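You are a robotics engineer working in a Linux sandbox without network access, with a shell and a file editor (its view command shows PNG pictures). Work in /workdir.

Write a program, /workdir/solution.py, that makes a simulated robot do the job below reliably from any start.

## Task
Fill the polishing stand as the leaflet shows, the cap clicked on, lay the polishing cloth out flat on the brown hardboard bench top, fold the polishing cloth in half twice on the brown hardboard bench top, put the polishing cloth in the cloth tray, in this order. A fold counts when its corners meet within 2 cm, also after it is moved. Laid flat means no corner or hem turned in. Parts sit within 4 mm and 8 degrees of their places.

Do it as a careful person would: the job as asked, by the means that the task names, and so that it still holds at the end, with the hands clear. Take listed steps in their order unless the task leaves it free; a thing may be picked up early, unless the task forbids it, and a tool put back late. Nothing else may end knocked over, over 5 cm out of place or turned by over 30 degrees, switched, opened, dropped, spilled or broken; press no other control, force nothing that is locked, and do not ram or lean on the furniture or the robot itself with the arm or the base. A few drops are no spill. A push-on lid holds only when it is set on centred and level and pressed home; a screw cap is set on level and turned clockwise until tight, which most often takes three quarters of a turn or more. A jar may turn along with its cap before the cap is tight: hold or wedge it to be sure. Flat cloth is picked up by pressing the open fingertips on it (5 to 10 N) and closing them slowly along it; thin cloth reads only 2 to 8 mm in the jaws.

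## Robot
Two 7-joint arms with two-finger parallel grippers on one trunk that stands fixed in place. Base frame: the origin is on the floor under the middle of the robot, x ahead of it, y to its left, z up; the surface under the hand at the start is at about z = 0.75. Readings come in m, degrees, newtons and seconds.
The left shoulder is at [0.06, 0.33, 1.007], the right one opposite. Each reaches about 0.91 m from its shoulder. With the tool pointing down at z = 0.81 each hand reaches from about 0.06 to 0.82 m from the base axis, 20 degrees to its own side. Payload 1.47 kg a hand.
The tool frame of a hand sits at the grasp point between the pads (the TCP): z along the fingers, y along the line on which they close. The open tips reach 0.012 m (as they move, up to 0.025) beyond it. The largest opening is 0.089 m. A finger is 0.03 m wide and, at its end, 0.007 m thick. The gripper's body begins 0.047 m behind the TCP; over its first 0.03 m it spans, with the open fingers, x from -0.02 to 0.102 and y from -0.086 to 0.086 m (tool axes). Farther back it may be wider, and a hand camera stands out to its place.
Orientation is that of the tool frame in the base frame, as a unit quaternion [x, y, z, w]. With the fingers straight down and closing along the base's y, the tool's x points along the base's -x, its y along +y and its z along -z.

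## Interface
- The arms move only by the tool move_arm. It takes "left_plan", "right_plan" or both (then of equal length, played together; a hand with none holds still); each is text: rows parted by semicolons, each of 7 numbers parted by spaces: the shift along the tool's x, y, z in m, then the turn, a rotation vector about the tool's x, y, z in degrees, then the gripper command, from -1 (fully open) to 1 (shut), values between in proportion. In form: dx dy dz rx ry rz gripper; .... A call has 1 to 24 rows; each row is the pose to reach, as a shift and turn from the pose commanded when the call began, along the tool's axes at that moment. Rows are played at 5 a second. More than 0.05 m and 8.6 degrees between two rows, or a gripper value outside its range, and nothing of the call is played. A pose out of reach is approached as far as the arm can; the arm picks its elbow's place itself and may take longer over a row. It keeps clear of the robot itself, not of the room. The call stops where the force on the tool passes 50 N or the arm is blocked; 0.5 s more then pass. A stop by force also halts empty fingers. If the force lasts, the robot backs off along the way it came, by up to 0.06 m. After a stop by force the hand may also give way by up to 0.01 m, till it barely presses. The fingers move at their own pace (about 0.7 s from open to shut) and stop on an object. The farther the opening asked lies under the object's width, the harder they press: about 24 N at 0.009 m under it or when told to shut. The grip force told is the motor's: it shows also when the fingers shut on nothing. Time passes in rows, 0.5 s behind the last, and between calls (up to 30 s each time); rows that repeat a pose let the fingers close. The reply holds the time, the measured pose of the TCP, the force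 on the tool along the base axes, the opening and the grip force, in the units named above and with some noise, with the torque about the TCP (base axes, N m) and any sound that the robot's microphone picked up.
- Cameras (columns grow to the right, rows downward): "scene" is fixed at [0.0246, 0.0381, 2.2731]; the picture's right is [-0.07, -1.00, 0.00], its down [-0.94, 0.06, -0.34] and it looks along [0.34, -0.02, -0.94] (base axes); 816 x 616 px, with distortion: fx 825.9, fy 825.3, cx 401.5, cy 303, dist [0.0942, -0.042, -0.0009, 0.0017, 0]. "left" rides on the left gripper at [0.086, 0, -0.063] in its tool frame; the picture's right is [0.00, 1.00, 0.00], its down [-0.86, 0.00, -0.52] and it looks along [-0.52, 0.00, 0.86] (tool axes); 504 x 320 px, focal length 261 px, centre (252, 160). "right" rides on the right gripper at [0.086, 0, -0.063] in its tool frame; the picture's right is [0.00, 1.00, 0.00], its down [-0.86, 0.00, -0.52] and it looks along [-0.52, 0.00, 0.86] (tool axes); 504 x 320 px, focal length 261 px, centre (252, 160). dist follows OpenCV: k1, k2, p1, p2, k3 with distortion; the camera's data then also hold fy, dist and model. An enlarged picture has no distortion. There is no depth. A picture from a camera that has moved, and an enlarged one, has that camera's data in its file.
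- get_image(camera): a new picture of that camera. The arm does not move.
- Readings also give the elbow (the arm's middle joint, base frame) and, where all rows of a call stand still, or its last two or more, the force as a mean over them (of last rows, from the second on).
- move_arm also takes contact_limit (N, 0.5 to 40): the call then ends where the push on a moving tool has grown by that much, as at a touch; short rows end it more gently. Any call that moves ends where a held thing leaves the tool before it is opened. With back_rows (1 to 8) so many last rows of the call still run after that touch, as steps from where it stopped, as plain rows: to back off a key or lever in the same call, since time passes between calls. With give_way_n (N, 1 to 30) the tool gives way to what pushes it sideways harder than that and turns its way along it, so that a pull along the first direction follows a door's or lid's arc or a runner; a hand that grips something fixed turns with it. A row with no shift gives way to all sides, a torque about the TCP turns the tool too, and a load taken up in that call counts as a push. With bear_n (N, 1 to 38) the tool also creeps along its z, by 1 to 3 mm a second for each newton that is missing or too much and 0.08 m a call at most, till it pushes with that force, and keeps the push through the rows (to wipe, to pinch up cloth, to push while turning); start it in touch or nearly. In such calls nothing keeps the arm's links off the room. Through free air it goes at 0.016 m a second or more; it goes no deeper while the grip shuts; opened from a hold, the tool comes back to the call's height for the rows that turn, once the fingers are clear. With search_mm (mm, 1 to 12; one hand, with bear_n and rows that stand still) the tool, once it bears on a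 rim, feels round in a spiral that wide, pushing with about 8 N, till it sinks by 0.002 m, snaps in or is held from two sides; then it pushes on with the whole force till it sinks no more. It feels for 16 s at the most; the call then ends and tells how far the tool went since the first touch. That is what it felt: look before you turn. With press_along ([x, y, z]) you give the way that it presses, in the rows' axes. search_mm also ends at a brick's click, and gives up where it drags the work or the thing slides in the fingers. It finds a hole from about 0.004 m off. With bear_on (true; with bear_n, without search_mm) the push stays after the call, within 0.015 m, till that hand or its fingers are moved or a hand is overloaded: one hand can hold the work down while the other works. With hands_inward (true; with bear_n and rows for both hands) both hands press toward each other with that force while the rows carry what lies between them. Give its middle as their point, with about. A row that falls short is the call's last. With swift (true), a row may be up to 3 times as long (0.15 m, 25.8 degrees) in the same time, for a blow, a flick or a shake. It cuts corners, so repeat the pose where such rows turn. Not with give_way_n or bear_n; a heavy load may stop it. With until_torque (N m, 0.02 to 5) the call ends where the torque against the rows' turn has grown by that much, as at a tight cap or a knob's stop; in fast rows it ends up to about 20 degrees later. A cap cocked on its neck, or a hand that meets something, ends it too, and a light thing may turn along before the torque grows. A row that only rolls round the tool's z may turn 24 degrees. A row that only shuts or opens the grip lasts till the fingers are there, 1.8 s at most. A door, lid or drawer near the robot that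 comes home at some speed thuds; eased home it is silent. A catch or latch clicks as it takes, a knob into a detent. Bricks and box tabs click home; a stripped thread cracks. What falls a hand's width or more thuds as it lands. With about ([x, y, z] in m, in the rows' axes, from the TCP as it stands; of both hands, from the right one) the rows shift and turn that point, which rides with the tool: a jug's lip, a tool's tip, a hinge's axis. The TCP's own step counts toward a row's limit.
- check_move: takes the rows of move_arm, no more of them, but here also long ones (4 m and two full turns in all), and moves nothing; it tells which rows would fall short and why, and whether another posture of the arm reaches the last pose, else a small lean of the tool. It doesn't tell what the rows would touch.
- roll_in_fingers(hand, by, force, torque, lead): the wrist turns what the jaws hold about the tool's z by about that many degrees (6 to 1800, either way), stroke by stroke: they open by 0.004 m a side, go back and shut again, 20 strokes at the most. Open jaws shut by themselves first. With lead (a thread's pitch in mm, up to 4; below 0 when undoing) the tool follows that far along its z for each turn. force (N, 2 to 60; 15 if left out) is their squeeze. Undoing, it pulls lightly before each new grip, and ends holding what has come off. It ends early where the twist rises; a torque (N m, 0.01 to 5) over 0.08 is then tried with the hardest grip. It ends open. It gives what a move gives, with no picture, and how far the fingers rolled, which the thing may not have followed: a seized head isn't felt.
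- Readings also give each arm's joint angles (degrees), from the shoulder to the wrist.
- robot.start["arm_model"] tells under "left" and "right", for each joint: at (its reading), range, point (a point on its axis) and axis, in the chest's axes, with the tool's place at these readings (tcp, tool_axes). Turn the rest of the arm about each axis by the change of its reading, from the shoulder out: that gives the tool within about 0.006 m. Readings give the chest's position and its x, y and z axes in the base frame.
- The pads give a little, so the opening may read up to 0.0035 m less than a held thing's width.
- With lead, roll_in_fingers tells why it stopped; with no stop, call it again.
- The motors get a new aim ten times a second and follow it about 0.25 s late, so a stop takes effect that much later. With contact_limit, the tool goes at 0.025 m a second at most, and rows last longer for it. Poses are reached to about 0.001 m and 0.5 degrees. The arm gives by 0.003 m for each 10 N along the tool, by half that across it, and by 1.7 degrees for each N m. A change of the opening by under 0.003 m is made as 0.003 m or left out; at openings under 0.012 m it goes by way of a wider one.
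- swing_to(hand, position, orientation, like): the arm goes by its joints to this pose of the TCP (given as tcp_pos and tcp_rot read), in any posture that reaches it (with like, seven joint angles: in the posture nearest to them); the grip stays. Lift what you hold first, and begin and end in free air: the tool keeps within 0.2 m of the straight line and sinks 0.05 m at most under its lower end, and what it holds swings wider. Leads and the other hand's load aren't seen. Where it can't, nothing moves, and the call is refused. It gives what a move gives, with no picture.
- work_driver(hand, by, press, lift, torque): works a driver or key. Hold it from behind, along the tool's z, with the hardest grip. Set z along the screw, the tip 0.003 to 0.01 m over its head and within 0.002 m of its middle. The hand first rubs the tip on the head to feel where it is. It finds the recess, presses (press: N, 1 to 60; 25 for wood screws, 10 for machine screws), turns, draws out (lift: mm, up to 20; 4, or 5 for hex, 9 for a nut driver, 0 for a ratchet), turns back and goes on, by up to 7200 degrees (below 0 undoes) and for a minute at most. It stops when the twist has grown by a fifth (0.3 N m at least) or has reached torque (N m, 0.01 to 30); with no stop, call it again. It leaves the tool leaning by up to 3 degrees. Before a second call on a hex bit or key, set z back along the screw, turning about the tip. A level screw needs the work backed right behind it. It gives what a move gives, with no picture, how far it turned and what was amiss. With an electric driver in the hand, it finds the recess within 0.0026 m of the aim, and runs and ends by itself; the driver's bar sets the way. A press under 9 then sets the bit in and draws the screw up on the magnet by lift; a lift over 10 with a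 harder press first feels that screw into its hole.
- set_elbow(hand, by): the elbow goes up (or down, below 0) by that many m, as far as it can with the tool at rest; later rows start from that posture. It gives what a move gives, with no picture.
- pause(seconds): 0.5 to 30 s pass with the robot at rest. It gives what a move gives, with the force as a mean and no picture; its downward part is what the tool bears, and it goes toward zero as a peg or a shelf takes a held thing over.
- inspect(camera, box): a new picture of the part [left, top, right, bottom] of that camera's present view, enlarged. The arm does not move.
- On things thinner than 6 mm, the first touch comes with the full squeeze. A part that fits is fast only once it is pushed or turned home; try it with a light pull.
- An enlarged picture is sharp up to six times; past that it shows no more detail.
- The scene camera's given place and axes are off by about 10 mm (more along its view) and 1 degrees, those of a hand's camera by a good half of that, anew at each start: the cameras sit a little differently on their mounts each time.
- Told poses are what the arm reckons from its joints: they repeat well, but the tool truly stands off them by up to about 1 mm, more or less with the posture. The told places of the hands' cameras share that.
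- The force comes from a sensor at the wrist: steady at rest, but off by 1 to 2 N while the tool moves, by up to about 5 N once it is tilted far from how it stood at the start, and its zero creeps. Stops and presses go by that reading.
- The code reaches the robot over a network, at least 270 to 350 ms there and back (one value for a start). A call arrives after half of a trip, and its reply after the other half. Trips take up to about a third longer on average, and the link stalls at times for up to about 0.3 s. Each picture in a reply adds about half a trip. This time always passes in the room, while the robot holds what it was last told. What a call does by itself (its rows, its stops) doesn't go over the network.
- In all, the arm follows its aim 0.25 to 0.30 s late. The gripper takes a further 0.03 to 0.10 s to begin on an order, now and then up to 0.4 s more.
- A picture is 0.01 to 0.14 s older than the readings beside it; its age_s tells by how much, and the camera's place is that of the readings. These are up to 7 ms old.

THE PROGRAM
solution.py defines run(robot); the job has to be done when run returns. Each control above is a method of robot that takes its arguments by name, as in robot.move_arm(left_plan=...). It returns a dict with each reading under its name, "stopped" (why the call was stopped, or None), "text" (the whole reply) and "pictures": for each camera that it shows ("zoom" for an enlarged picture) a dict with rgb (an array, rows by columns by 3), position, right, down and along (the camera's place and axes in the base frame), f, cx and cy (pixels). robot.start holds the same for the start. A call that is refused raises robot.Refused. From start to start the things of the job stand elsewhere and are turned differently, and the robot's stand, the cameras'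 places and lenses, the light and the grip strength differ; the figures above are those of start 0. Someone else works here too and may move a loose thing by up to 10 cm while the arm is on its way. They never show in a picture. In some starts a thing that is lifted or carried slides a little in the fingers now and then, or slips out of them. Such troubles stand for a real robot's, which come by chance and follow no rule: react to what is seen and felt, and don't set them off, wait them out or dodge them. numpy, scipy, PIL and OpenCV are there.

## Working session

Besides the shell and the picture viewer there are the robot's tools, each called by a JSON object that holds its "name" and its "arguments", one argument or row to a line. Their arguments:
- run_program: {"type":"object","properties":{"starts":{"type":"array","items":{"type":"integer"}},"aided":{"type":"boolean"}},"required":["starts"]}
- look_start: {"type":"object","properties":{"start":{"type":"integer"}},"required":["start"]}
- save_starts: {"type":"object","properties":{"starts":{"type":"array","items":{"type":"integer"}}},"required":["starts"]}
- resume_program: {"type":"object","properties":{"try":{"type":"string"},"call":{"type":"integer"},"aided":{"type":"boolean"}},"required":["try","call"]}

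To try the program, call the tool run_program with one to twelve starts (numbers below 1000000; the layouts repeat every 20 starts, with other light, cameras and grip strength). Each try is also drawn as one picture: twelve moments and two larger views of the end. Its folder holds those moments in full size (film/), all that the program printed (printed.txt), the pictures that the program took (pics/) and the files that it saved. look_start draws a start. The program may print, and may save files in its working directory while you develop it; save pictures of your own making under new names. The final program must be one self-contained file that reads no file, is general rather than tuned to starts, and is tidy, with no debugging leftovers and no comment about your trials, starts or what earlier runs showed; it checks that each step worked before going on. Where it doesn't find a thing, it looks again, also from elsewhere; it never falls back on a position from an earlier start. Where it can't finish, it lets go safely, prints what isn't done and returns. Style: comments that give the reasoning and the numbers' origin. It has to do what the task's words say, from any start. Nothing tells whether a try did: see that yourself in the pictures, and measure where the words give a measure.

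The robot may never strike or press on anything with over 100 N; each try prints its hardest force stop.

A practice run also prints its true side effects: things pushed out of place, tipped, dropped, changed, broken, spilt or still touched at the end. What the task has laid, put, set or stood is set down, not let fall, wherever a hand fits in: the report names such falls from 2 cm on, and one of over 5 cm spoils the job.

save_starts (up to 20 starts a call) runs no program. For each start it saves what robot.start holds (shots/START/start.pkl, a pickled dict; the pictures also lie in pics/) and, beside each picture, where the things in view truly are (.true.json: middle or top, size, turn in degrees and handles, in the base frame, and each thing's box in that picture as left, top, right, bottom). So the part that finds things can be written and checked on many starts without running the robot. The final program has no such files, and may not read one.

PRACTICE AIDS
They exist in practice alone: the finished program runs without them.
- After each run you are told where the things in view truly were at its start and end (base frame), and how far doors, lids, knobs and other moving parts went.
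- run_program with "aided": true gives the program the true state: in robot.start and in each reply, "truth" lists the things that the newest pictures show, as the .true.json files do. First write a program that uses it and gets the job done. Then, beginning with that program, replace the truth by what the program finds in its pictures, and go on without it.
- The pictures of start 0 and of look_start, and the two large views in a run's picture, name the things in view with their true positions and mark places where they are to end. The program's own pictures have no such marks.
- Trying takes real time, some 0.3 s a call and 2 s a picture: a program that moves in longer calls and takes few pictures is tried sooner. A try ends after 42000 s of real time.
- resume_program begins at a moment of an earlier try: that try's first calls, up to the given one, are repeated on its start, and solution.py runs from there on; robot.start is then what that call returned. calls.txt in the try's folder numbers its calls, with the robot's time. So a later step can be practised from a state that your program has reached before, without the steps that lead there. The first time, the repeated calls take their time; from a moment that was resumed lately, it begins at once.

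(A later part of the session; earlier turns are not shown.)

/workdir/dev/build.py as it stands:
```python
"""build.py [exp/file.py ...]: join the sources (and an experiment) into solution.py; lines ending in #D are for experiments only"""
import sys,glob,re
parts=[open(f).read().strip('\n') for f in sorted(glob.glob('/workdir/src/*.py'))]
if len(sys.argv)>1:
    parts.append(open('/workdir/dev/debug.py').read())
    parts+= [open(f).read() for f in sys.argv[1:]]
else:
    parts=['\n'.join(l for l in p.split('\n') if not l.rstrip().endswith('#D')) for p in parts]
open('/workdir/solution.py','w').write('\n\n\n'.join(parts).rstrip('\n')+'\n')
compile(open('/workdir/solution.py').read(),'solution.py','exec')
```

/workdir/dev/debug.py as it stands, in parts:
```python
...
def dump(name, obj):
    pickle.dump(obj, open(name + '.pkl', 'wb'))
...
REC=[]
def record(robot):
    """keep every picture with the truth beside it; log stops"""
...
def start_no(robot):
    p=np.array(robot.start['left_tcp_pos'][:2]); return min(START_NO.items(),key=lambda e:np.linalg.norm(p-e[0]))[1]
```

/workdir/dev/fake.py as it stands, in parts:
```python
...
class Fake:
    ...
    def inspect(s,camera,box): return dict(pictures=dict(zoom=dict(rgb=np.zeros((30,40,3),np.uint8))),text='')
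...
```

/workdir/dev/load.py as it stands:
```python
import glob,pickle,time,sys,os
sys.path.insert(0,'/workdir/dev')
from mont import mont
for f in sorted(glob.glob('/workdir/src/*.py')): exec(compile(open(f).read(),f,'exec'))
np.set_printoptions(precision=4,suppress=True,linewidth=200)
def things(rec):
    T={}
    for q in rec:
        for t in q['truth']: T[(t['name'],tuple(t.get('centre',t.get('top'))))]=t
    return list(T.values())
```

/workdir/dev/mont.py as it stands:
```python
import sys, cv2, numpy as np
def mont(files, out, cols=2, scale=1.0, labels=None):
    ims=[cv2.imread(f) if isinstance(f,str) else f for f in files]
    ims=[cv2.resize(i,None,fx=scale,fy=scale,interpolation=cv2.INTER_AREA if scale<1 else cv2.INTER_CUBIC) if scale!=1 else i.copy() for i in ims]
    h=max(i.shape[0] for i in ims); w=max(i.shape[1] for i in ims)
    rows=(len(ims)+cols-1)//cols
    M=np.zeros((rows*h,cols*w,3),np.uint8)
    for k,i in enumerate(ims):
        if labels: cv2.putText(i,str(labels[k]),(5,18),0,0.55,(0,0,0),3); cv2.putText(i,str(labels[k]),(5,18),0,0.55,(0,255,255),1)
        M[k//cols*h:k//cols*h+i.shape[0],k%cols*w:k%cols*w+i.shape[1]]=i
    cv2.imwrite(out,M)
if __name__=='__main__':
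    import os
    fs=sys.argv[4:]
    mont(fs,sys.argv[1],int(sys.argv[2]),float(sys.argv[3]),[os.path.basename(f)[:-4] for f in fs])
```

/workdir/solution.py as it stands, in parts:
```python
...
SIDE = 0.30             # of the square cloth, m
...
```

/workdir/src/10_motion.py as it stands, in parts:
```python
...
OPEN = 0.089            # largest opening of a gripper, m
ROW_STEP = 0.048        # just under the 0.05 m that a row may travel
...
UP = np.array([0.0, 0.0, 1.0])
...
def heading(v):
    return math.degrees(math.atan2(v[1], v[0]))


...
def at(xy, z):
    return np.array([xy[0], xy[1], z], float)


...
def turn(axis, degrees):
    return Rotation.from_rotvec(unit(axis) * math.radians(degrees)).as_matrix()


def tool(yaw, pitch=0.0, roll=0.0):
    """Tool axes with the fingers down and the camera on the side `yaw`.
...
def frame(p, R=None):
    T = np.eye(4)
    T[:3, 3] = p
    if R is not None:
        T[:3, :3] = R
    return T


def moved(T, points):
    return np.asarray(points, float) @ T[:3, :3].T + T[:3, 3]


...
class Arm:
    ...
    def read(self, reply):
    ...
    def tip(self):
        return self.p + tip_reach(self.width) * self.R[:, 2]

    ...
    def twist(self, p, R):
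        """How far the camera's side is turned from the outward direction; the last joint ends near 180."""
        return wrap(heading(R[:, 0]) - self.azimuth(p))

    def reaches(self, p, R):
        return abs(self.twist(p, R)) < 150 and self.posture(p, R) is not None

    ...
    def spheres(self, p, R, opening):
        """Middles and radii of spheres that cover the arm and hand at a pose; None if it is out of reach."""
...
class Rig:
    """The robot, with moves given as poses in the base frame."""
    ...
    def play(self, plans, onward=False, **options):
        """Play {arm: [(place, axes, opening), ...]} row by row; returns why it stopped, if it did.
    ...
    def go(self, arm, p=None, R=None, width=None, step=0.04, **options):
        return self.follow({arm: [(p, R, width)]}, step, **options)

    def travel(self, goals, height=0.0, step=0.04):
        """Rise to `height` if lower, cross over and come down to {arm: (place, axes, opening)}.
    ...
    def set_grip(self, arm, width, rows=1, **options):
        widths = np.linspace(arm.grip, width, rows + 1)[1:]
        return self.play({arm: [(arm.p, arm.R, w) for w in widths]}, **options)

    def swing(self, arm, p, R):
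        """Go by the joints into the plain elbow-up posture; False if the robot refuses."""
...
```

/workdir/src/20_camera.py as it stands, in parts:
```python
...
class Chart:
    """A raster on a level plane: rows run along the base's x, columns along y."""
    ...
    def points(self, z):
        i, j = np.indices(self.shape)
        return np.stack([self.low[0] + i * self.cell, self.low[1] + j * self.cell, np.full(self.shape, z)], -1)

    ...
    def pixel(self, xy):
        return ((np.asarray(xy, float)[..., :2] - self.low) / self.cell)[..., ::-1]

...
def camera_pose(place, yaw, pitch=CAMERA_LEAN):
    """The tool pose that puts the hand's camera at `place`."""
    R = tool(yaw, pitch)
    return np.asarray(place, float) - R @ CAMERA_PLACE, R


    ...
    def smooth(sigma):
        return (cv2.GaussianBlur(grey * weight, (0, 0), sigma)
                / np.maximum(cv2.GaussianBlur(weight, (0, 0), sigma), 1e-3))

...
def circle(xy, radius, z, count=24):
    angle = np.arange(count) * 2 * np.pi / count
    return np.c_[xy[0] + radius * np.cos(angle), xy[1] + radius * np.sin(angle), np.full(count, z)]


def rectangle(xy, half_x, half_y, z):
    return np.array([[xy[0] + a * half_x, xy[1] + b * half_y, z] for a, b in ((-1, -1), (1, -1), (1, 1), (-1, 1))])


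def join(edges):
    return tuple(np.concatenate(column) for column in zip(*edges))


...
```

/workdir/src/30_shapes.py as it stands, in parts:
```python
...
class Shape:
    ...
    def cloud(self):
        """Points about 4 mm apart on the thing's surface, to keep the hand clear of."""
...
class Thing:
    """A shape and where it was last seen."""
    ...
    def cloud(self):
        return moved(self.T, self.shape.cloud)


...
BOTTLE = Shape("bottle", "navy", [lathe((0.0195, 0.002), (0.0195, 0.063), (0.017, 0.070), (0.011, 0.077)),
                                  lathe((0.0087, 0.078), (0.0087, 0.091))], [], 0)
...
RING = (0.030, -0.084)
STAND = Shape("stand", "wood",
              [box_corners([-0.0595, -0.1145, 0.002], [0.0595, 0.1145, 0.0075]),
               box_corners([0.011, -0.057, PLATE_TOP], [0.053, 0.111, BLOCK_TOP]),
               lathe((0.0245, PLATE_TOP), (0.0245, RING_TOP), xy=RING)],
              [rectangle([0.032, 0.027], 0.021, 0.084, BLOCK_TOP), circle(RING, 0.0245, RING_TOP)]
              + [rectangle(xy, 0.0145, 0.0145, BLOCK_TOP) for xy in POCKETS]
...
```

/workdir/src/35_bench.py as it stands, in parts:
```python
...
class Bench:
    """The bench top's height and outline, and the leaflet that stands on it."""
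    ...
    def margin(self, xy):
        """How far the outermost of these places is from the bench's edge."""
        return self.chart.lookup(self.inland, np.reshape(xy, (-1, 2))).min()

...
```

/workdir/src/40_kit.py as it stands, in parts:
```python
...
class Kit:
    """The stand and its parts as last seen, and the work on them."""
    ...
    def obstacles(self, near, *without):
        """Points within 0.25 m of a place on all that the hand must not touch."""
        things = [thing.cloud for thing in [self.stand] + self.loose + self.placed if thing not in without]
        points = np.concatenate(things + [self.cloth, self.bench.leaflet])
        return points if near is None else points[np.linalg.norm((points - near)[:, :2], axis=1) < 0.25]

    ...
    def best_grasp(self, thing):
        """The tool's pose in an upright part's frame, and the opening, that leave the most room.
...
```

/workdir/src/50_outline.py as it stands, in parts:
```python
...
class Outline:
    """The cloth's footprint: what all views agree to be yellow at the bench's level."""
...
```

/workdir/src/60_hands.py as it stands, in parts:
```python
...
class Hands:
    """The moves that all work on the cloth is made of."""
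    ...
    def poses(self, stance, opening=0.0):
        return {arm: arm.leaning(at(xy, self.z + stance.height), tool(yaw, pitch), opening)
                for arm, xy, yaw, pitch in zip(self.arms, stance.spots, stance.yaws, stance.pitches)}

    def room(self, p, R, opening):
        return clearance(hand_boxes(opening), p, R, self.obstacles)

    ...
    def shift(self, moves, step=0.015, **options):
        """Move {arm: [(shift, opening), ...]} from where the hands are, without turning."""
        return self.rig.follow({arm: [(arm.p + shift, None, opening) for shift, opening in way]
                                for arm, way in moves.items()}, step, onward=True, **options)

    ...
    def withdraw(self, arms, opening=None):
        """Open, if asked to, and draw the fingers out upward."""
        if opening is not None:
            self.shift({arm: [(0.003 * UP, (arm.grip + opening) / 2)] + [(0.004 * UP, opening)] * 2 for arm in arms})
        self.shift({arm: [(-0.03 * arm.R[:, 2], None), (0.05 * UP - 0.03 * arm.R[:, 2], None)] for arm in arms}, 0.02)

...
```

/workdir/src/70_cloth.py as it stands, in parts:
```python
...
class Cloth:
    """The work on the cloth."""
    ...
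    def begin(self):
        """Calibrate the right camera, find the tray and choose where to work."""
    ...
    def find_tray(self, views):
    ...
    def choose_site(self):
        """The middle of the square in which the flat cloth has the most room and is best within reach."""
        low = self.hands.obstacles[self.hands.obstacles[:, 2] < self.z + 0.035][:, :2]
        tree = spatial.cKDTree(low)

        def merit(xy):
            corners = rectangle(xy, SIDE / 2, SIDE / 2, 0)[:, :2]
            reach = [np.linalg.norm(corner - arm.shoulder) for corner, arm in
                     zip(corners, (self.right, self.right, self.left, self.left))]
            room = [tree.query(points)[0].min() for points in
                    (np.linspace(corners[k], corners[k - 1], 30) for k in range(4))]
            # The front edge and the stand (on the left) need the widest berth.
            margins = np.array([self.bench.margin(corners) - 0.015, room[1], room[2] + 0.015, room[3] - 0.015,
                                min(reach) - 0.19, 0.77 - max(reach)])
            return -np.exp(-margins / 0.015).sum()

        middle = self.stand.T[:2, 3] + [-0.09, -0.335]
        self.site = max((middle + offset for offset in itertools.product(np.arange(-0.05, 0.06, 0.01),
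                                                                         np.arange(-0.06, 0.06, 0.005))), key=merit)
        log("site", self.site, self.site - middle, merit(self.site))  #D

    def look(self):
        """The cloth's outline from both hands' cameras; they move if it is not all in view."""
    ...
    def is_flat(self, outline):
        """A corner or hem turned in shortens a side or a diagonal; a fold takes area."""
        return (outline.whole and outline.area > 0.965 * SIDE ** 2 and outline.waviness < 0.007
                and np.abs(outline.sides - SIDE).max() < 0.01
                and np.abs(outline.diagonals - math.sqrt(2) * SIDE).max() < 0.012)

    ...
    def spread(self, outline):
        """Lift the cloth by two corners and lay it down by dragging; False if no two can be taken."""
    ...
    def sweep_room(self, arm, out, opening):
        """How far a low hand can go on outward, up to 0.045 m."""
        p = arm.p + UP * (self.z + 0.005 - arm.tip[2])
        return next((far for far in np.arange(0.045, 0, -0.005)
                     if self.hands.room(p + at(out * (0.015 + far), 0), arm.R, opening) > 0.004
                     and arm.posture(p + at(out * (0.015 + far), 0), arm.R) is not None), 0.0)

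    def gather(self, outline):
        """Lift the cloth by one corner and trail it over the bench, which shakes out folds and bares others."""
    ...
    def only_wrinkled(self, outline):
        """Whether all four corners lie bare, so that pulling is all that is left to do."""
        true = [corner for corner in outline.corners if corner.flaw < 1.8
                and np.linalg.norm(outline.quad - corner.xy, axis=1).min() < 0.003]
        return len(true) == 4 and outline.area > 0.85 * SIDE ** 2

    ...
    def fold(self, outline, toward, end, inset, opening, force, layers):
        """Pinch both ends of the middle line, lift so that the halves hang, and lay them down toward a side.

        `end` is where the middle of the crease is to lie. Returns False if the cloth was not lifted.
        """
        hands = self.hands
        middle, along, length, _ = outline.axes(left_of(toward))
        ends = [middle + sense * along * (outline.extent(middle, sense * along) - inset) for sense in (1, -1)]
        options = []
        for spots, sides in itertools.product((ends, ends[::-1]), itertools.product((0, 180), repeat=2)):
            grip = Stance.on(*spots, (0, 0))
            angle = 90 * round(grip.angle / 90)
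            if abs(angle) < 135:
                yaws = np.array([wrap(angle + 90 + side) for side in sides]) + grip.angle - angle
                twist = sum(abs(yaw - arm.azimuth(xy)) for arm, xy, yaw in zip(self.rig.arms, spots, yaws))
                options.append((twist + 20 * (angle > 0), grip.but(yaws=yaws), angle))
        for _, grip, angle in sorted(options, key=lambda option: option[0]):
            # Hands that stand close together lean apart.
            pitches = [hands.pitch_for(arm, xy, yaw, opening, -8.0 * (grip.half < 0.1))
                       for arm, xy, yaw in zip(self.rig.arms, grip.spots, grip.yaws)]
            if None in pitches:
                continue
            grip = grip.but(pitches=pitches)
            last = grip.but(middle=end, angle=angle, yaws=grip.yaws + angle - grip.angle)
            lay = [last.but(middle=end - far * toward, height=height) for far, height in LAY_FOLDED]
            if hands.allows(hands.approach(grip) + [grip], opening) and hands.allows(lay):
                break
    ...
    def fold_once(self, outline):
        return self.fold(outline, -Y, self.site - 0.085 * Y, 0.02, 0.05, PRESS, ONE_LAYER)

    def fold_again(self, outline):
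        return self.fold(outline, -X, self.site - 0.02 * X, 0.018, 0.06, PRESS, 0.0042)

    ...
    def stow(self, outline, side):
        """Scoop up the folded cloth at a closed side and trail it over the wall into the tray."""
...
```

```bash
cd /workdir && cat > exp/lib3.py <<'E'
def clear_parts(rig,kit):
    """experiment only: move the parts near the cloth to the far left"""
    L=rig.left; z=kit.z; s=kit.stand.T[:2,3]; b=s+[0.065,-0.335]
    P=sorted([t for t in kit.loose if t.T[1,3]-b[1]<0.27],key=lambda t:-t.shape.height)
    for t in P:
        try: grasp,opening=kit.best_grasp(t)
        except Trouble: continue
        T=t.T@grasp; p,R=T[:3,3],T[:3,:3]
        free=[b+[x,y] for y in np.arange(0.58,0.3,-0.02) for x in np.arange(-0.1,-0.31,-0.02)]
        free=[q for q in free if min(np.linalg.norm(q-o.T[:2,3]) for o in kit.loose)>0.075 and np.linalg.norm(kit.stand.cloud[:,:2]-q,axis=1).min()>0.06 and np.linalg.norm(q-L.shoulder)>0.27]
        q=free[0] if free else b+[0.15,0.6]
        rig.travel({L:(p+0.06*UP,R,opening)},z+0.15,0.048); rig.go(L,p,step=0.012); rig.set_grip(L,0)
        d=at(q-t.T[:2,3],0); R2=R if L.reaches(p+d,R) else tool(0)
        rig.travel({L:(p+d+0.04*UP,R2,None)},z+0.17,0.048); rig.go(L,p+d+0.002*UP,step=0.01); rig.set_grip(L,t.shape.width+0.012)
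        rig.go(L,at(L.p,z+0.16),step=0.03); t.T=frame(d)@t.T
    log('cleared',len(P),rig.reply['clock'])
class Watch:
    n=0; tag='heap'; C=None; open=0
def true_cloth():
    c=[t for q in REC[-2:] for t in q['truth'] if t['name']=='polishing cloth']
    return c[0] if c else None
_look=Cloth.look
def watched_look(s):
    o=_look(s); REC[-1]['tag']=Watch.tag; REC[-1]['site']=s.site; REC[-1]['z']=s.z; Watch.n+=1; c=true_cloth()
    ch=Chart(o.middle-0.23,o.middle+0.23,0.001); v=o.views[-1]; pts=ch.points(s.z+0.002)
    im=v.sample(v.rgb,pts)[...,::-1].copy()
    cv2.polylines(im,[ch.pixel(o.points).round().astype(np.int32)],True,(255,0,0),1)
    for k in o.corners: cv2.circle(im,tuple(ch.pixel(k.xy).astype(int).tolist()),7,(0,0,255),2 if k.flaw<1.6 else 1)
    F=lambda a:' '.join('%.0f'%(1000*x) for x in a)
    log('LOOK',Watch.tag,'t=%.0f n=%d'%(s.rig.reply['clock'],s.rig.robot.n),'area %.3f'%(o.area/SIDE**2),'sides',F(o.sides),'diag',F(o.diagonals),'wav',F([o.waviness]),'whole',o.whole,'flat',s.is_flat(o),'flaws',*['%.1f'%k.flaw for k in o.corners if k.flaw<3])
    if c:
        C=np.array(c['own_corners']); Watch.C=C; D=lambda i,j:np.linalg.norm(C[i]-C[j]); Watch.open=c['lies_open']
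        for q in C: cv2.circle(im,tuple(ch.pixel(q).astype(int).tolist()),4,(0,160,0),-1)
        log('  TRUE open',c['lies_open'],'top %.0f'%(1000*c['top_z']-750),'sides',F([D(i,(i+1)%4) for i in range(4)]),'diag',F([D(0,2),D(1,3)]),'at',((C-at(o.middle,0.75))*1000).round().astype(int).tolist())
    cv2.imwrite('top_%02d_%s.png'%(Watch.n,Watch.tag),im[::-1,::-1]); dump('rec',REC)
    return o
Cloth.look=watched_look
def tagged(name):
    f=getattr(Cloth,name)
    def g(s,*a,**k):
        Watch.tag=name; return f(s,*a,**k)
    setattr(Cloth,name,g)
for _n in('spread','gather','smooth','fold_once','fold_again','stow'): tagged(_n)
SHOTS=[]
def snap(rig,arm,tag):
    im=rig.robot.inspect(camera=arm.name,box=[152,160,352,315])['pictures']['zoom']['rgb']
    cv2.imwrite('z_%02d_%02d_%s.png'%(Watch.n,len(SHOTS),tag),cv2.resize(np.ascontiguousarray(im[...,::-1]),(360,279),interpolation=cv2.INTER_AREA)); SHOTS.append(tag)
def cloth_only(rig):
    rig.swing(rig.right,np.array([0.35,-0.35,1.10]),tool(0,0))
    bench=Bench(); kit=Kit(rig,bench); kit.begin(); clear_parts(rig,kit)
    c=Cloth(rig,bench,kit.stand,np.concatenate([kit.stand.cloud,moved(kit.stand.T@frame(at(RING,0.02)),BOTTLE.cloud),bench.leaflet]))
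    c.begin(); return c
E
cat > exp/e1.py <<'E'
def rel_iron(s,outward):
    h=s.hands; rig=s.rig
    h.shift({a:[(at(-0.012*o,s.z+0.007-a.tip[2]),None)] for a,o in outward.items()},0.008)
    rig.play({a:[(a.p,a.R,0)]*4 for a in outward},onward=True,bear_n=3); snap(rig,s.right,'down')
    far={a:min(0.018,max(0,s.sweep_room(a,o,0.055)-0.012)) for a,o in outward.items()}
    rig.play({a:[(a.p+at(o*x/2,0),a.R,x) for x in np.linspace(0,0.055,8)[1:]]+[(a.p+at(o*(0.0275+far[a]*t),0),a.R,0.055) for t in(0.33,0.66,1)] for a,o in outward.items()},onward=True,bear_n=3); snap(rig,s.right,'open')
    h.withdraw(list(outward))
def rel_air(s,outward):
    h=s.hands; rig=s.rig
    h.shift({a:[(at(0.004*o,s.z+0.034-a.tip[2]),None)] for a,o in outward.items()},0.008); snap(rig,s.right,'down')
    rig.play({a:[(a.p+at(o*0.01,0),a.R,0.07)]*3 for a,o in outward.items()},onward=True); snap(rig,s.right,'open')
    h.withdraw(list(outward))
def crease_air(s,toward):
    s.hands.shift({a:[(at(0.012*toward,0),0.03)]*2 for a in s.rig.arms},0.01); s.hands.withdraw(s.rig.arms)
def run(robot):
    import traceback
    n=start_no(robot); robot=record(robot); rig=Rig(robot); k=[0,1,2,3,4,6,7,8,9,13,15,18].index(n)
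    try:
        c=cloth_only(rig); rels=[Cloth.release_corners,rel_iron,rel_air]
        if k%2: Cloth.release_crease=crease_air
        log('VARIANT',k,'release',k%3,'crease air',k%2)
        Cloth.release_corners=rels[k%3]; pulls=0; areas=[]
        for it in range(7):
            o=c.look()
            if c.is_flat(o) or it==6: break
            if pulls<2 and c.only_wrinkled(o) and c.smooth(o): pulls+=1; continue
            areas.append(o.area/SIDE**2); stuck=len(areas)>3 and max(areas[-3:])<min(0.85,areas[-4]+0.05)
            if stuck or not c.spread(o): c.gather(o); areas=[]
            pulls=0
        if o.area>0.9*SIDE**2:
            for it in range(2):
                ok=c.fold_once(o); o=c.look()
                if ok: break
            for it in range(3):
                w,F=((0.06,7),(0.075,10),(0.06,14))[(k//4+it)%3]; log('FOLD2',w,F); Watch.tag='fold2'
                ok=c.fold(o,-X,c.site-0.02*X,0.018,w,F,0.0042); o=c.look()
                if ok: break
            if ok:
                side=(-X,-Y)[k//2%2]; log('STOW',side); c.stow(o,side); c.site=c.tray.T[:2,3]+[0,0.02]; o=c.look(); log('tray off',(o.middle-c.tray.T[:2,3])*1000)
    except Exception:
        log(traceback.format_exc())
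    log('end',rig.reply['clock'],time.process_time())
    dump('rec',REC)
E
python3 dev/build.py exp/lib3.py exp/e1.py && cat > dev/fake2.py <<'E'
"""kinematic dry run with a synthetic cloth outline: checks planning for every layout"""
import sys,os,pickle,time
exec(open('/workdir/dev/load.py').read())
log=print
from scipy.spatial.transform import Rotation as Ro
class Fake:
    class Refused(Exception): pass
    def __init__(s,n):
        s.start=pickle.load(open('/workdir/shots/%d/start.pkl'%n,'rb')); s.s=dict(s.start); s.s.update(stopped=None,text=''); s.rows=0
    def move_arm(s,**k):
        for a in('left','right'):
            if a+'_plan' in k:
                rows=np.array([[float(x) for x in r.split()] for r in k[a+'_plan'].split(';')]); prev=np.zeros(7)
                for r in rows:
                    assert np.linalg.norm(r[:3]-prev[:3])<=0.05 and np.degrees((Ro.from_rotvec(np.radians(r[3:6]))*Ro.from_rotvec(np.radians(prev[3:6])).inv()).magnitude())<=8.6 and abs(r[6])<=1,(r,prev); prev=r
                R=Ro.from_quat(s.s[a+'_tcp_rot']); s.s[a+'_tcp_pos']=s.s[a+'_tcp_pos']+R.apply(r[:3]); s.s[a+'_tcp_rot']=(R*Ro.from_rotvec(np.radians(r[3:6]))).as_quat()
                s.s[a+'_width']=max(0.005,(1-r[6])/2*0.089)
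        s.rows+=len(rows)+4
        return dict(s.s)
class Syn(Outline):
    def __init__(o,c,hx,hy,yaw):
        ch=Chart(c-0.4,c+0.4,0.001); P=c+rectangle([0,0],hx,hy,0)[:,:2]@turn(UP,yaw)[:2,:2].T
        class V:
            clear=1.0
            def mask(v,k): return 0.0
            def sample(v,im,pts):
                m=cv2.fillConvexPoly(np.zeros(ch.shape,np.float32),(ch.pixel(P)*16).round().astype(np.int32),1,shift=4)
                v.k=getattr(v,'k',0)+1
                return np.ones(ch.shape,np.float32) if v.k==1 else 1-m
        Outline.__init__(o,[V()],ch,0.75)
def setup(n):
    b,t,_=pickle.load(open('/workdir/dev/layouts.pkl','rb'))[n]; b=np.array(b[:2])
    rig=Rig(Fake(n)); bench=Bench(); P=bench.chart.points(0)
    bench.top=((np.abs(P[...,0]-b[0])<0.37)&(np.abs(P[...,1]-b[1])<0.64)).astype(np.uint8); bench.inland=cv2.distanceTransform(np.pad(bench.top,1),cv2.DIST_L2,5)[1:-1,1:-1]*0.002
    stand=Thing(STAND,frame(at(b+[-0.065,0.335],0.75)))
    leaf=np.array([at(b+[0.03+h/2,y],0.75+h) for y in np.linspace(0.07,0.52,45) for h in np.arange(0,0.27,0.01)])
    c=Cloth(rig,bench,stand,np.concatenate([stand.cloud,moved(stand.T@frame(at(RING,0.02)),BOTTLE.cloud),leaf]))
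    global find_fixture
    find_fixture=lambda *a:(frame(at(t['centre'],0.75),turn(UP,t['yaw'])),1.0)
    c.find_tray([]); c.choose_site(); c.in_place=lambda *a:True
    return c
def home(c):
    c.rig.travel({a:(*camera_pose(at(c.site+s*0.14*Y,1.2),0,24),OPEN) for a,s in((c.left,1),(c.right,-1))},0.9,ROW_STEP)
if __name__=='__main__':
  for n in map(int,sys.argv[1:]):
    print('=====',n); c=setup(n); home(c); o=Syn(c.site,0.156,0.156,3)
    for spoil in (-1,1):
        c.spoiled=[c.site+[spoil*0.156,y] for y in(-0.156,0.156)]; t=time.time(); print(c.spread(o),'%.1fs'%(time.time()-t)); home(c)
    c.gather(o); home(c); c.smooth(o); home(c)
    print(c.fold_once(o)); home(c); print(c.fold_again(Syn(c.site-[0,0.007],0.156,0.078,2))); home(c)
    for side in(-X,-Y): c.stow(Syn(c.site+[0.058,-0.007],0.078,0.078,2),side); print('yaw',heading(-c.right.R[:,2]),c.right.twist(c.right.p,c.right.R)); home(c)
    print('rows',c.rig.robot.rows)
E
python3 dev/fake2.py 0 7 9 18 2>&1 | grep -v "landed\|pinch\|taut\|laid\|scoop\|trailed"
```

```text
===== 0
tray [ 0.58  -0.373] -126.0 1.0
site [0.475 0.025] [-0.02   0.015] -0.2990463785564944
  spread cost 1.7 sense -1 angle 3 [-17.0151  47.9079] [-20.  45.] [18.  0.] [0.5959 0.1593] [ 0.6093 -0.0959]
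True 0.6s
  spread cost 1.3 sense 1 angle 3 [ 48.1781 -41.8562] [ 45. -45.] [0. 0.] [0.3408 0.1459] [ 0.3541 -0.1092]
True 0.7s
  gather right [ 0.6093 -0.0959] 47.907870244253054 0.0
  smooth [3. 3.] [-3. -3.]
  fold angle 93 [2.997 2.997] [0. 6.] [0.3387 0.0179] [0.6113 0.0321]
True
  fold angle 2 [ 91.9979 -88.0021] [-8. -8.] [0.4729 0.0784] [ 0.4771 -0.0424]
True
yaw -47.911778187860214 51.58514524288739
yaw -111.66861975416047 -7.938549027512238
rows 1179
===== 7
tray [ 0.414 -0.181] -70.0 1.0
site [0.435 0.235] [-0.01   0.025] -0.4164303031336835
  spread cost 1.1 sense -1 angle 3 [137.9849  47.9079] [135.  45.] [18.  0.] [0.5559 0.3693] [0.5693 0.1141]
True 0.5s
  spread cost 1.3 sense 1 angle 3 [ 48.1781 138.1438] [ 45. 135.] [0. 0.] [0.3008 0.3559] [0.3141 0.1008]
True 0.8s
  gather left [0.5693 0.1141] 47.90787024425303 0.0
  smooth [3. 3.] [-3. -3.]
  fold angle 93 [2.997 2.997] [ 0. 18.] [0.2987 0.2279] [0.5713 0.2421]
True
  fold angle 2 [ 91.9979 -88.0021] [-8. -8.] [0.4329 0.2884] [0.4371 0.1676]
True
yaw -76.71543662536095 3.2871409985753814
yaw -80.58597016186368 -0.5765577820305339
rows 1232
===== 9
tray [ 0.474 -0.081] -88.0 1.0
site [0.475 0.17 ] [-0.02  0.01] -1.1372244801263567
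False 19.1s
False 17.4s
  gather left [0.3408 0.2909] 48.17805743810501 0.0
  fold angle 93 [2.997 2.997] [ 0. 12.] [0.3387 0.1629] [0.6113 0.1771]
True
  fold angle 2 [ 91.9979 -88.0021] [-8. -8.] [0.4729 0.2234] [0.4771 0.1026]
True
yaw -94.30544171819753 -25.787029123584148
yaw -95.05089432301732 -26.55388524989192
rows 792
===== 18
tray [ 0.574 -0.254] -95.0 1.0
site [0.575 0.09 ] [-0.02 -0.02] -0.3708695881891933
  spread cost 0.9 sense -1 angle 3 [-42.0151  47.9079] [-45.  45.] [6. 0.] [0.6959 0.2243] [ 0.7093 -0.0309]
True 0.6s
  spread cost 1.3 sense 1 angle 3 [ 48.1781 -41.8562] [ 45. -45.] [0. 0.] [0.4408 0.2109] [ 0.4541 -0.0442]
True 1.9s
  gather left [0.6959 0.2243] -42.01512796698567 6.0
  smooth [3. 3.] [-3. -3.]
  no way to fold
None
  fold angle 2 [ 91.9979 -88.0021] [-8. -8.] [0.5729 0.1434] [0.5771 0.0226]
True
yaw -95.01388105879693 -3.8872591473014495
yaw -97.17573009099596 -6.059450836499195
rows 1005
```

```bash
cd /workdir && python3 - <<'E'
p='/workdir/src/70_cloth.py'; s=open(p).read()
a=s.index('        low = self.hands.obstacles['); b=s.index('        middle = self.stand.T[:2, 3] + [-0.09')
s=s[:a]+'''        things = [self.stand.cloud[::5], self.tray.cloud[::20], self.bench.leaflet[self.bench.leaflet[:, 2] < self.z + 0.02]]

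        def merit(xy):
            corners = rectangle(xy, SIDE / 2, SIDE / 2, 0)[:, :2]
            reach = [np.linalg.norm(corner - arm.shoulder) for corner, arm in
                     zip(corners, (self.right, self.right, self.left, self.left))]
            stand, tray, leaflet = [np.abs(points[:, :2] - xy).max(axis=1).min() - SIDE / 2 for points in things]
            margins = np.array([self.bench.margin(corners) - 0.015, stand - 0.005, tray, leaflet + 0.01,
                                min(reach) - 0.19, 0.77 - max(reach)])
            return -np.exp(-margins / 0.015).sum()

'''+s[b:]
open(p,'w').write(s)
E
cat > /tmp/d.py <<'E'
import sys; sys.argv=['x']
exec(open('/workdir/dev/fake2.py').read())
c=setup(18); h=c.hands
pf=h.pitch_for
def pitch_for(*a): r=pf(*a); print('pitch',a[0].name,a[1:],r); return r
h.pitch_for=pitch_for
def allows(stances,opening=0.0):
    for st in stances:
        P=h.poses(st,opening); l,r=[a.spheres(p,R,opening) for a,(p,R) in P.items()]
        print(vars(st),[h.room(p,R,opening) for p,R in P.values()],None if l is None or r is None else (spatial.distance.cdist(l[:,:3],r[:,:3])-l[:,3:]-r[:,3]).min())
    return Hands.allows(h,stances,opening)
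h.allows=allows
c.fold_once(Syn(c.site,0.156,0.156,3))
E
python3 /tmp/d.py | cut -c1-260 | head -40
```

```text
tray [ 0.574 -0.254] -95.0 1.0Traceback (most recent call last):
  File "/tmp/d.py", line 3, in <module>
    c=setup(18); h=c.hands
  File "<string>", line 40, in setup
  File "/workdir/src/70_cloth.py", line 78, in choose_site
    self.site = max((middle + offset for offset in itertools.product(np.arange(-0.05, 0.06, 0.01),
                ~~~^^^^^^^^^^^^^^^^^^^^^^^^^^^^^^^^^^^^^^^^^^^^^^^^^^^^^^^^^^^^^^^^^^^^^^^^^^^^^^^
                                                                     np.arange(-0.06, 0.06, 0.005))), key=merit)
                                                                     ^^^^^^^^^^^^^^^^^^^^^^^^^^^^^^^^^^^^^^^^^^^
  File "/workdir/src/70_cloth.py", line 72, in merit
    stand, tray, leaflet = [np.abs(points[:, :2] - xy).max(axis=1).min() - SIDE / 2 for points in things]
                            ~~~~~~~~~~~~~~~~~~~~~~~~~~~~~~~~~~~~~~~~~~^^
    return umr_minimum(a, axis, None, out, keepdims, initial, where)
ValueError: zero-size array to reduction operation minimum which has no identity
```

```bash
cd /workdir && sed -i 's/^    c=Cloth(rig,bench,stand/    bench.leaflet=leaf; c=Cloth(rig,bench,stand/' dev/fake2.py && python3 /tmp/d.py | cut -c1-260 | head -40
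```

```text
tray [ 0.574 -0.254] -95.0 1.0
site [0.585 0.08 ] [-0.01 -0.03] -0.2272354784425076
pitch left (array([0.7213, 0.0871]), np.float64(2.997040447860826), 0.05, np.float64(-0.0)) 0.0
pitch right (array([0.4487, 0.0729]), np.float64(2.997040447860826), 0.05, np.float64(-0.0)) 0.0
{'middle': array([0.585, 0.08 ]), 'height': 0.21333333333333335, 'angle': -29.000986517379722, 'half': np.float64(0.1454905183120917), 'yaws': array([0.999, 0.999]), 'pitches': array([0., 0.])} [np.float64(0.1661796308617937), np.float64(0.1906429251301342)] 0
{'middle': array([0.585, 0.08 ]), 'height': 0.1766666666666667, 'angle': -58.001973034759445, 'half': np.float64(0.1409810366241834), 'yaws': array([1.998, 1.998]), 'pitches': array([0., 0.])} [np.float64(0.13084689493029106), np.float64(0.1792266740134899)] 0
{'middle': array([0.585, 0.08 ]), 'height': 0.14, 'angle': -87.00295955213917, 'half': np.float64(0.1364715549362751), 'yaws': array([2.997, 2.997]), 'pitches': array([0., 0.])} [np.float64(0.08234930883195811), 0.03] 0.0006362407919480728
{'middle': array([0.585, 0.08 ]), 'height': 0.12000000000000001, 'angle': -87.00295955213917, 'half': np.float64(0.1364715549362751), 'yaws': array([2.997, 2.997]), 'pitches': array([0., 0.])} [np.float64(0.06815574456391502), 0.03] 0.0027615721820695716
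{'middle': array([0.585, 0.08 ]), 'height': 0.075, 'angle': -87.00295955213917, 'half': np.float64(0.1364715549362751), 'yaws': array([2.997, 2.997]), 'pitches': array([0., 0.])} [np.float64(0.04148419897501186), 0.03] 0.008489741646498732
{'middle': array([0.585, 0.08 ]), 'height': 0.0, 'angle': -87.00295955213917, 'half': np.float64(0.1364715549362751), 'yaws': array([2.997, 2.997]), 'pitches': array([0., 0.])} [np.float64(0.008487422979655872), 0.03] 0.019093622204537967
pitch left (array([0.4487, 0.0729]), np.float64(2.9970404478608543), 0.05, np.float64(-0.0)) 0.0
pitch right (array([0.7213, 0.0871]), np.float64(2.9970404478608543), 0.05, np.float64(-0.0)) 18.0
{'middle': array([0.585, 0.08 ]), 'height': 0.21333333333333335, 'angle': 30.999013482620285, 'half': np.float64(0.1454905183120917), 'yaws': array([0.999, 0.999]), 'pitches': array([0., 6.])} [np.float64(0.2472057235411024), np.float64(0.19379875536218802)] 0
{'middle': array([0.585, 0.08 ]), 'height': 0.1766666666666667, 'angle': 61.99802696524057, 'half': np.float64(0.1409810366241834), 'yaws': array([1.998, 1.998]), 'pitches': array([ 0., 12.])} [0.03, 0.03] 0.10671162040707763
{'middle': array([0.585, 0.08 ]), 'height': 0.14, 'angle': 92.99704044786085, 'half': np.float64(0.1364715549362751), 'yaws': array([2.997, 2.997]), 'pitches': array([ 0., 18.])} [0.03, np.float64(0.12059373969666104)] 0.0012907149110256005
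{'middle': array([0.585, 0.08 ]), 'height': 0.12000000000000001, 'angle': 92.99704044786085, 'half': np.float64(0.1364715549362751), 'yaws': array([2.997, 2.997]), 'pitches': array([ 0., 18.])} [0.03, np.float64(0.1060652216077554)] 0.0008941463055329307
{'middle': array([0.585, 0.08 ]), 'height': 0.075, 'angle': 92.99704044786085, 'half': np.float64(0.1364715549362751), 'yaws': array([2.997, 2.997]), 'pitches': array([ 0., 18.])} [0.03, np.float64(0.07707680970129838)] -0.0015997367378193517
{'middle': array([0.585, 0.08 ]), 'height': 0.0, 'angle': 92.99704044786085, 'half': np.float64(0.1364715549362751), 'yaws': array([2.997, 2.997]), 'pitches': array([ 0., 18.])} [0.03, np.float64(0.050072047923129574)] 6.84870370546431e-05
pitch left (array([0.4487, 0.0729]), np.float64(-177.00295955213915), 0.05, np.float64(-0.0)) 0.0
pitch right (array([0.7213, 0.0871]), np.float64(2.9970404478608543), 0.05, np.float64(-0.0)) 18.0
{'middle': array([0.585, 0.08 ]), 'height': 0.21333333333333335, 'angle': 30.999013482620285, 'half': np.float64(0.1454905183120917), 'yaws': array([-59.001,   0.999]), 'pitches': array([0., 6.])} [0.03, np.float64(0.19379875536218802)] 0.10425821539219485
{'middle': array([0.585, 0.08 ]), 'height': 0.1766666666666667, 'angle': 61.99802696524057, 'half': np.float64(0.1409810366241834), 'yaws': array([-118.002,    1.998]), 'pitches': array([ 0., 12.])} [0.03, 0.03] 0.10671162040707763
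{'middle': array([0.585, 0.08 ]), 'height': 0.14, 'angle': 92.99704044786085, 'half': np.float64(0.1364715549362751), 'yaws': array([-177.003,    2.997]), 'pitches': array([ 0., 18.])} [0.03, np.float64(0.12059373969666104)] 0.0012907149110256005
{'middle': array([0.585, 0.08 ]), 'height': 0.12000000000000001, 'angle': 92.99704044786085, 'half': np.float64(0.1364715549362751), 'yaws': array([-177.003,    2.997]), 'pitches': array([ 0., 18.])} [0.03, np.float64(0.1060652216077554)] 0.0008941463055329307
{'middle': array([0.585, 0.08 ]), 'height': 0.075, 'angle': 92.99704044786085, 'half': np.float64(0.1364715549362751), 'yaws': array([-177.003,    2.997]), 'pitches': array([ 0., 18.])} [0.03, np.float64(0.07707680970129838)] -0.0015997367378193517
{'middle': array([0.585, 0.08 ]), 'height': 0.0, 'angle': 92.99704044786085, 'half': np.float64(0.1364715549362751), 'yaws': array([-177.003,    2.997]), 'pitches': array([ 0., 18.])} [0.03, np.float64(0.050072047923129574)] 6.84870370546431e-05
pitch left (array([0.7213, 0.0871]), np.float64(-177.00295955213915), 0.05, np.float64(-0.0)) None
pitch right (array([0.4487, 0.0729]), np.float64(2.997040447860826), 0.05, np.float64(-0.0)) 0.0
pitch left (array([0.7213, 0.0871]), np.float64(2.997040447860826), 0.05, np.float64(-0.0)) 0.0
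pitch right (array([0.4487, 0.0729]), np.float64(-177.00295955213915), 0.05, np.float64(-0.0)) None
pitch left (array([0.4487, 0.0729]), np.float64(2.9970404478608543), 0.05, np.float64(-0.0)) 0.0
pitch right (array([0.7213, 0.0871]), np.float64(-177.00295955213915), 0.05, np.float64(-0.0)) None
pitch left (array([0.4487, 0.0729]), np.float64(-177.00295955213915), 0.05, np.float64(-0.0)) 0.0
pitch right (array([0.7213, 0.0871]), np.float64(-177.00295955213915), 0.05, np.float64(-0.0)) None
pitch left (array([0.7213, 0.0871]), np.float64(-177.00295955213915), 0.05, np.float64(-0.0)) None
pitch right (array([0.4487, 0.0729]), np.float64(-177.00295955213915), 0.05, np.float64(-0.0)) None
  no way to fold
```

```bash
cd /workdir && python3 - <<'E'
p='/workdir/src/70_cloth.py'; s=open(p).read()
s=s.replace('''        for spots, sides in itertools.product((ends, ends[::-1]), itertools.product((0, 180), repeat=2)):
''','''        # Leaning helps where the wrists would come too close to each other or to a forearm.
        for spots, sides, lean in itertools.product((ends, ends[::-1]), itertools.product((0, 180), repeat=2), (0, -8, 12)):
''')
s=s.replace('''options.append((twist + 20 * (angle > 0), grip.but(yaws=yaws), angle))
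        for _, grip, angle in sorted(options, key=lambda option: option[0]):
            # Hands that stand close together lean apart.
            pitches = [hands.pitch_for(arm, xy, yaw, opening, -8.0 * (grip.half < 0.1))''','''options.append((twist + 20 * (angle > 0) + 3 * abs(lean), grip.but(yaws=yaws), angle, lean))
        for _, grip, angle, lean in sorted(options, key=lambda option: option[0]):
            pitches = [hands.pitch_for(arm, xy, yaw, opening, lean)''')
open(p,'w').write(s)
E
python3 dev/fake2.py 0 1 2 3 4 5 6 7 8 9 10 11 12 13 15 16 18 19 2>&1 | grep -v "landed\|pinch\|taut\|laid\|scoop\|trailed\|^True\|^tray\|rows\|gather" | cut -c1-90
```

```text
===== 0
site [0.495 0.005] [ 0.    -0.005] -0.14749115271845303
  spread cost 1.8 sense -1 angle 3 [-67.0151  47.9079] [-70.  45.] [12.  0.] [0.6159 0.139
  spread cost 1.3 sense 1 angle 3 [ 48.1781 -41.8562] [ 45. -45.] [0. 0.] [0.3608 0.1259] 
  smooth [3. 3.] [-3. -3.]
  fold angle 93 [2.997 2.997] [0. 6.] [ 0.3587 -0.0021] [0.6313 0.0121]
  fold angle 2 [ 91.9979 -88.0021] [-8. -8.] [0.4929 0.0584] [ 0.4971 -0.0624]
yaw -48.946513565069495 50.5891979616128
yaw -112.54428499444356 -8.822297863724913
===== 1
site [0.495 0.03 ] [0.   0.02] -0.27627063128636864
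  spread cost 5.5 sense 1 angle -87 [-67.0151  48.1781] [ 20. 135.] [12.  0.] [0.6159 0.16
  spread cost 1.3 sense 1 angle 3 [ 48.1781 -41.8562] [ 45. -45.] [0. 0.] [0.3608 0.1509] 
  smooth [3. 3.] [-3. -3.]
  fold angle 93 [2.997 2.997] [ 0. 12.] [0.3587 0.0229] [0.6313 0.0371]
  fold angle 2 [ 91.9979 -88.0021] [-8. -8.] [0.4929 0.0834] [ 0.4971 -0.0374]
yaw -101.24187573350203 -3.4843858439145663
yaw -104.20543434889026 -6.468206304629803
===== 2
site [0.445 0.055] [ 0.    -0.005] -0.16989227344250013
  spread cost 1.8 sense -1 angle 3 [-67.0151  47.9079] [-70.  45.] [12.  0.] [0.5659 0.189
  spread cost 1.3 sense 1 angle 3 [ 48.1781 -41.8562] [ 45. -45.] [0. 0.] [0.3108 0.1759] 
  smooth [3. 3.] [-3. -3.]
  fold angle 93 [2.997 2.997] [0. 6.] [0.3087 0.0479] [0.5813 0.0621]
  fold angle 2 [ 91.9979 -88.0021] [-8. -8.] [0.4429 0.1084] [ 0.4471 -0.0124]
yaw -105.43916868659305 -7.063990147062981
yaw -106.77135109310564 -8.408899273245169
===== 3
site [0.445 0.115] [0.    0.005] -0.2433585478594844
  spread cost 1.8 sense -1 angle 3 [-67.0151  47.9079] [-70.  45.] [12.  0.] [0.5659 0.249
  spread cost 1.3 sense 1 angle 3 [ 48.1781 138.1438] [ 45. 135.] [0. 0.] [0.3108 0.2359] 
  smooth [3. 3.] [-3. -3.]
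  fold angle 93 [2.997 2.997] [ 0. 12.] [0.3087 0.1079] [0.5813 0.1221]
  fold angle 2 [ 91.9979 -88.0021] [-8. -8.] [0.4429 0.1684] [0.4471 0.0476]
yaw -91.67123786849689 -5.397696618960737
yaw -91.36190101473574 -5.087161889681511
===== 4
site [0.545 0.065] [0.    0.005] -0.1939636636342387
  spread cost 1.8 sense -1 angle 3 [-67.0151  47.9079] [-70.  45.] [12.  0.] [0.6659 0.199
  spread cost 1.3 sense 1 angle 3 [ 48.1781 -41.8562] [ 45. -45.] [0. 0.] [0.4108 0.1859] 
  smooth [3. 3.] [-3. -3.]
  fold angle 93 [2.997 2.997] [12. 12.] [0.4087 0.0579] [0.6813 0.0721]
  fold angle 2 [ 91.9979 -88.0021] [-8. -8.] [0.5429 0.1184] [ 0.5471 -0.0024]
yaw -102.45268311253473 -8.488493577166537
yaw -103.00203996029883 -9.04274216499391
===== 5
site [0.495 0.04 ] [0.   0.03] -0.42937766790823123
  spread cost 7.3 sense 1 angle 3 [ 48.1781 -41.8562] [ 45. -45.] [0. 0.] [0.3608 0.1609] 
  spread cost 1.3 sense 1 angle 3 [ 48.1781 -41.8562] [ 45. -45.] [0. 0.] [0.3608 0.1609] 
  smooth [3. 3.] [-3. -3.]
  fold angle 93 [2.997 2.997] [ 0. 12.] [0.3587 0.0329] [0.6313 0.0471]
  fold angle 2 [ 91.9979 -88.0021] [-8. -8.] [0.4929 0.0934] [ 0.4971 -0.0274]
yaw -80.50091170493565 14.271698399966112
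yaw -83.89649036769727 10.922854439321412
===== 6
site [0.525 0.23 ] [-0.02  0.02] -0.5860324895815271
  spread cost 1.1 sense -1 angle 3 [137.9849  47.9079] [135.  45.] [18.  6.] [0.6459 0.364
  spread cost 1.3 sense 1 angle 3 [ 48.1781 138.1438] [ 45. 135.] [0. 0.] [0.3908 0.3509] 
  smooth [3. 3.] [-3. -3.]
  no way to fold
None
  fold angle 2 [ 91.9979 -88.0021] [-8. -8.] [0.5229 0.2834] [0.5271 0.1626]
yaw -85.40882164381036 -11.875619189270424
yaw -84.6881800451816 -11.147850312797004
===== 7
site [0.445 0.205] [ 0.    -0.005] -0.20920845454826167
  spread cost 1.8 sense -1 angle 3 [-67.0151  47.9079] [-70.  45.] [12.  0.] [0.5659 0.339
  spread cost 1.3 sense 1 angle 3 [ 48.1781 138.1438] [ 45. 135.] [0. 0.] [0.3108 0.3259] 
  smooth [3. 3.] [-3. -3.]
  fold angle 93 [2.997 2.997] [ 0. 12.] [0.3087 0.1979] [0.5813 0.2121]
  fold angle 2 [ 91.9979 -88.0021] [-8. -8.] [0.4429 0.2584] [0.4471 0.1376]
yaw -77.64389145400948 2.36261837857262
yaw -81.66570457448931 -1.6580547155475358
===== 8
site [0.525 0.23 ] [-0.02  0.02] -0.6072113502996423
  spread cost 1.1 sense -1 angle 3 [137.9849  47.9079] [135.  45.] [18.  6.] [0.6459 0.364
  spread cost 1.3 sense 1 angle 3 [ 48.1781 138.1438] [ 45. 135.] [0. 0.] [0.3908 0.3509] 
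  smooth [3. 3.] [-3. -3.]
  no way to fold
None
  fold angle 2 [ 91.9979 -88.0021] [-8. -8.] [0.5229 0.2834] [0.5271 0.1626]
yaw -97.15021731503646 -30.821744655207226
yaw -100.06634247477307 -33.84103526608504
===== 9
site [0.495 0.205] [0.    0.045] -0.9841590099044272
  spread cost 3.3 sense -1 angle 3 [-67.0151  47.9079] [-70.  45.] [0. 0.] [0.6025 0.3245]
  spread cost 2.1 sense 1 angle 3 [ 48.1781 113.1438] [ 45. 110.] [0. 0.] [0.3608 0.3259] 
  smooth [3. 3.] [-3. -3.]
  fold angle 93 [2.997 2.997] [12. 24.] [0.3587 0.1979] [0.6313 0.2121]
  fold angle 2 [ 91.9979 -88.0021] [-8. -8.] [0.4929 0.2584] [0.4971 0.1376]
yaw -93.16901294876129 -24.620252898827204
yaw -95.28607293460699 -26.795933520664164
===== 10
site [ 0.545 -0.01 ] [ 0.   -0.02] -0.14007564114363316
  spread cost 1.8 sense -1 angle 3 [-67.0151  47.9079] [-70.  45.] [6. 0.] [0.6659 0.1243]
  spread cost 1.3 sense 1 angle 3 [ 48.1781 -41.8562] [ 45. -45.] [0. 0.] [0.4108 0.1109] 
  smooth [3. 3.] [-3. -3.]
  fold angle 93 [2.997 2.997] [12. 12.] [ 0.4087 -0.0171] [ 0.6813 -0.0029]
  fold angle 2 [ 91.9979 -88.0021] [-8. -8.] [0.5429 0.0434] [ 0.5471 -0.0774]
yaw -94.58902124434641 8.27814904377118
yaw -95.28161517124843 7.589729646291488
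===== 11
site [0.545 0.015] [0.    0.005] -0.17709801265850178
  spread cost 1.8 sense -1 angle 3 [-67.0151  47.9079] [-70.  45.] [12.  0.] [0.6659 0.149
  spread cost 1.3 sense 1 angle 3 [ 48.1781 -41.8562] [ 45. -45.] [0. 0.] [0.4108 0.1359] 
  smooth [3. 3.] [-3. -3.]
  fold angle 93 [2.997 2.997] [12. 12.] [0.4087 0.0079] [0.6813 0.0221]
  fold angle 2 [ 91.9979 -88.0021] [-8. -8.] [0.5429 0.0684] [ 0.5471 -0.0524]
yaw -85.11685423800567 14.035109558205932
yaw -87.39181613944959 11.787232899994564
===== 12
site [0.495 0.11 ] [ 0. -0.] -0.15894139835823762
  spread cost 1.8 sense -1 angle 3 [-67.0151  47.9079] [-70.  45.] [12.  0.] [0.6159 0.244
  spread cost 1.3 sense 1 angle 3 [ 48.1781 -41.8562] [ 45. -45.] [0. 0.] [0.3608 0.2309] 
  smooth [3. 3.] [-3. -3.]
  fold angle 93 [2.997 2.997] [0. 6.] [0.3587 0.1029] [0.6313 0.1171]
  fold angle 2 [ 91.9979 -88.0021] [-8. -8.] [0.4929 0.1634] [0.4971 0.0426]
yaw -93.31319285439002 -5.166585749643389
yaw -94.89159429040701 -6.7553778655028225
===== 13
site [0.445 0.075] [0.    0.015] -0.24499381246736285
  spread cost 1.8 sense -1 angle 3 [-67.0151  47.9079] [-70.  45.] [12.  0.] [0.5659 0.209
  spread cost 1.3 sense 1 angle 3 [ 48.1781 -41.8562] [ 45. -45.] [0. 0.] [0.3108 0.1959] 
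  smooth [3. 3.] [-3. -3.]
  fold angle 93 [2.997 2.997] [ 0. 12.] [0.3087 0.0679] [0.5813 0.0821]
  fold angle 2 [ 91.9979 -88.0021] [-8. -8.] [0.4429 0.1284] [0.4471 0.0076]
yaw -71.2886969848848 22.16518314884638
yaw -74.66718237509184 18.863413917549906
===== 15
site [0.445 0.045] [0.    0.035] -0.5152624787926212
  spread cost 3.3 sense -1 angle 3 [-67.0151  47.9079] [-70.  45.] [0. 0.] [0.5525 0.1645]
  spread cost 1.3 sense 1 angle 3 [ 48.1781 -41.8562] [ 45. -45.] [0. 0.] [0.3108 0.1659] 
  smooth [3. 3.] [-3. -3.]
  fold angle 93 [2.997 2.997] [ 0. 12.] [0.3087 0.0379] [0.5813 0.0521]
  fold angle 2 [ 91.9979 -88.0021] [-8. -8.] [0.4429 0.0984] [ 0.4471 -0.0224]
yaw -73.638411229658 20.042858669061474
yaw -74.5536773739757 19.144009521983605
===== 16
site [0.445 0.185] [0.    0.025] -0.3736992666654322
  spread cost 1.8 sense -1 angle 3 [-67.0151  47.9079] [-70.  45.] [12.  0.] [0.5659 0.319
  spread cost 1.3 sense 1 angle 3 [ 48.1781 138.1438] [ 45. 135.] [0. 0.] [0.3108 0.3059] 
  smooth [3. 3.] [-3. -3.]
  fold angle 93 [2.997 2.997] [ 0. 12.] [0.3087 0.1779] [0.5813 0.1921]
  fold angle 2 [ 91.9979 -88.0021] [-8. -8.] [0.4429 0.2384] [0.4471 0.1176]
yaw -88.57058467592377 -15.5470456186016
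yaw -91.99827380158767 -19.055566031485682
===== 18
site [0.585 0.08 ] [-0.01 -0.03] -0.2272354784425076
  spread cost 1.8 sense -1 angle 3 [-67.0151  47.9079] [-70.  45.] [0. 6.] [0.7059 0.2143]
  spread cost 1.3 sense 1 angle 3 [ 48.1781 -41.8562] [ 45. -45.] [0. 0.] [0.4508 0.2009] 
  smooth [3. 3.] [-3. -3.]
  fold angle 93 [2.997 2.997] [12. 18.] [0.4487 0.0729] [0.7213 0.0871]
  fold angle 2 [ 91.9979 -88.0021] [-8. -8.] [0.5829 0.1334] [0.5871 0.0126]
yaw -95.73175783020443 -4.60829772367768
yaw -97.91894800449103 -6.807706951863167
===== 19
site [0.445 0.025] [ 0.    -0.035] -0.13733547260577322
  spread cost 1.8 sense -1 angle 3 [-67.0151  47.9079] [-70.  45.] [0. 0.] [0.5659 0.1593]
  spread cost 1.3 sense 1 angle 3 [ 48.1781 -41.8562] [ 45. -45.] [0. 0.] [0.3108 0.1459] 
  smooth [3. 3.] [-3. -3.]
  fold angle 93 [2.997 2.997] [0. 0.] [0.3087 0.0179] [0.5813 0.0321]
  fold angle 2 [ 91.9979 -88.0021] [-8. -8.] [0.4429 0.0784] [ 0.4471 -0.0424]
yaw -79.03838515325064 24.759621474219387
yaw -81.87569785492148 21.99392720729969
```

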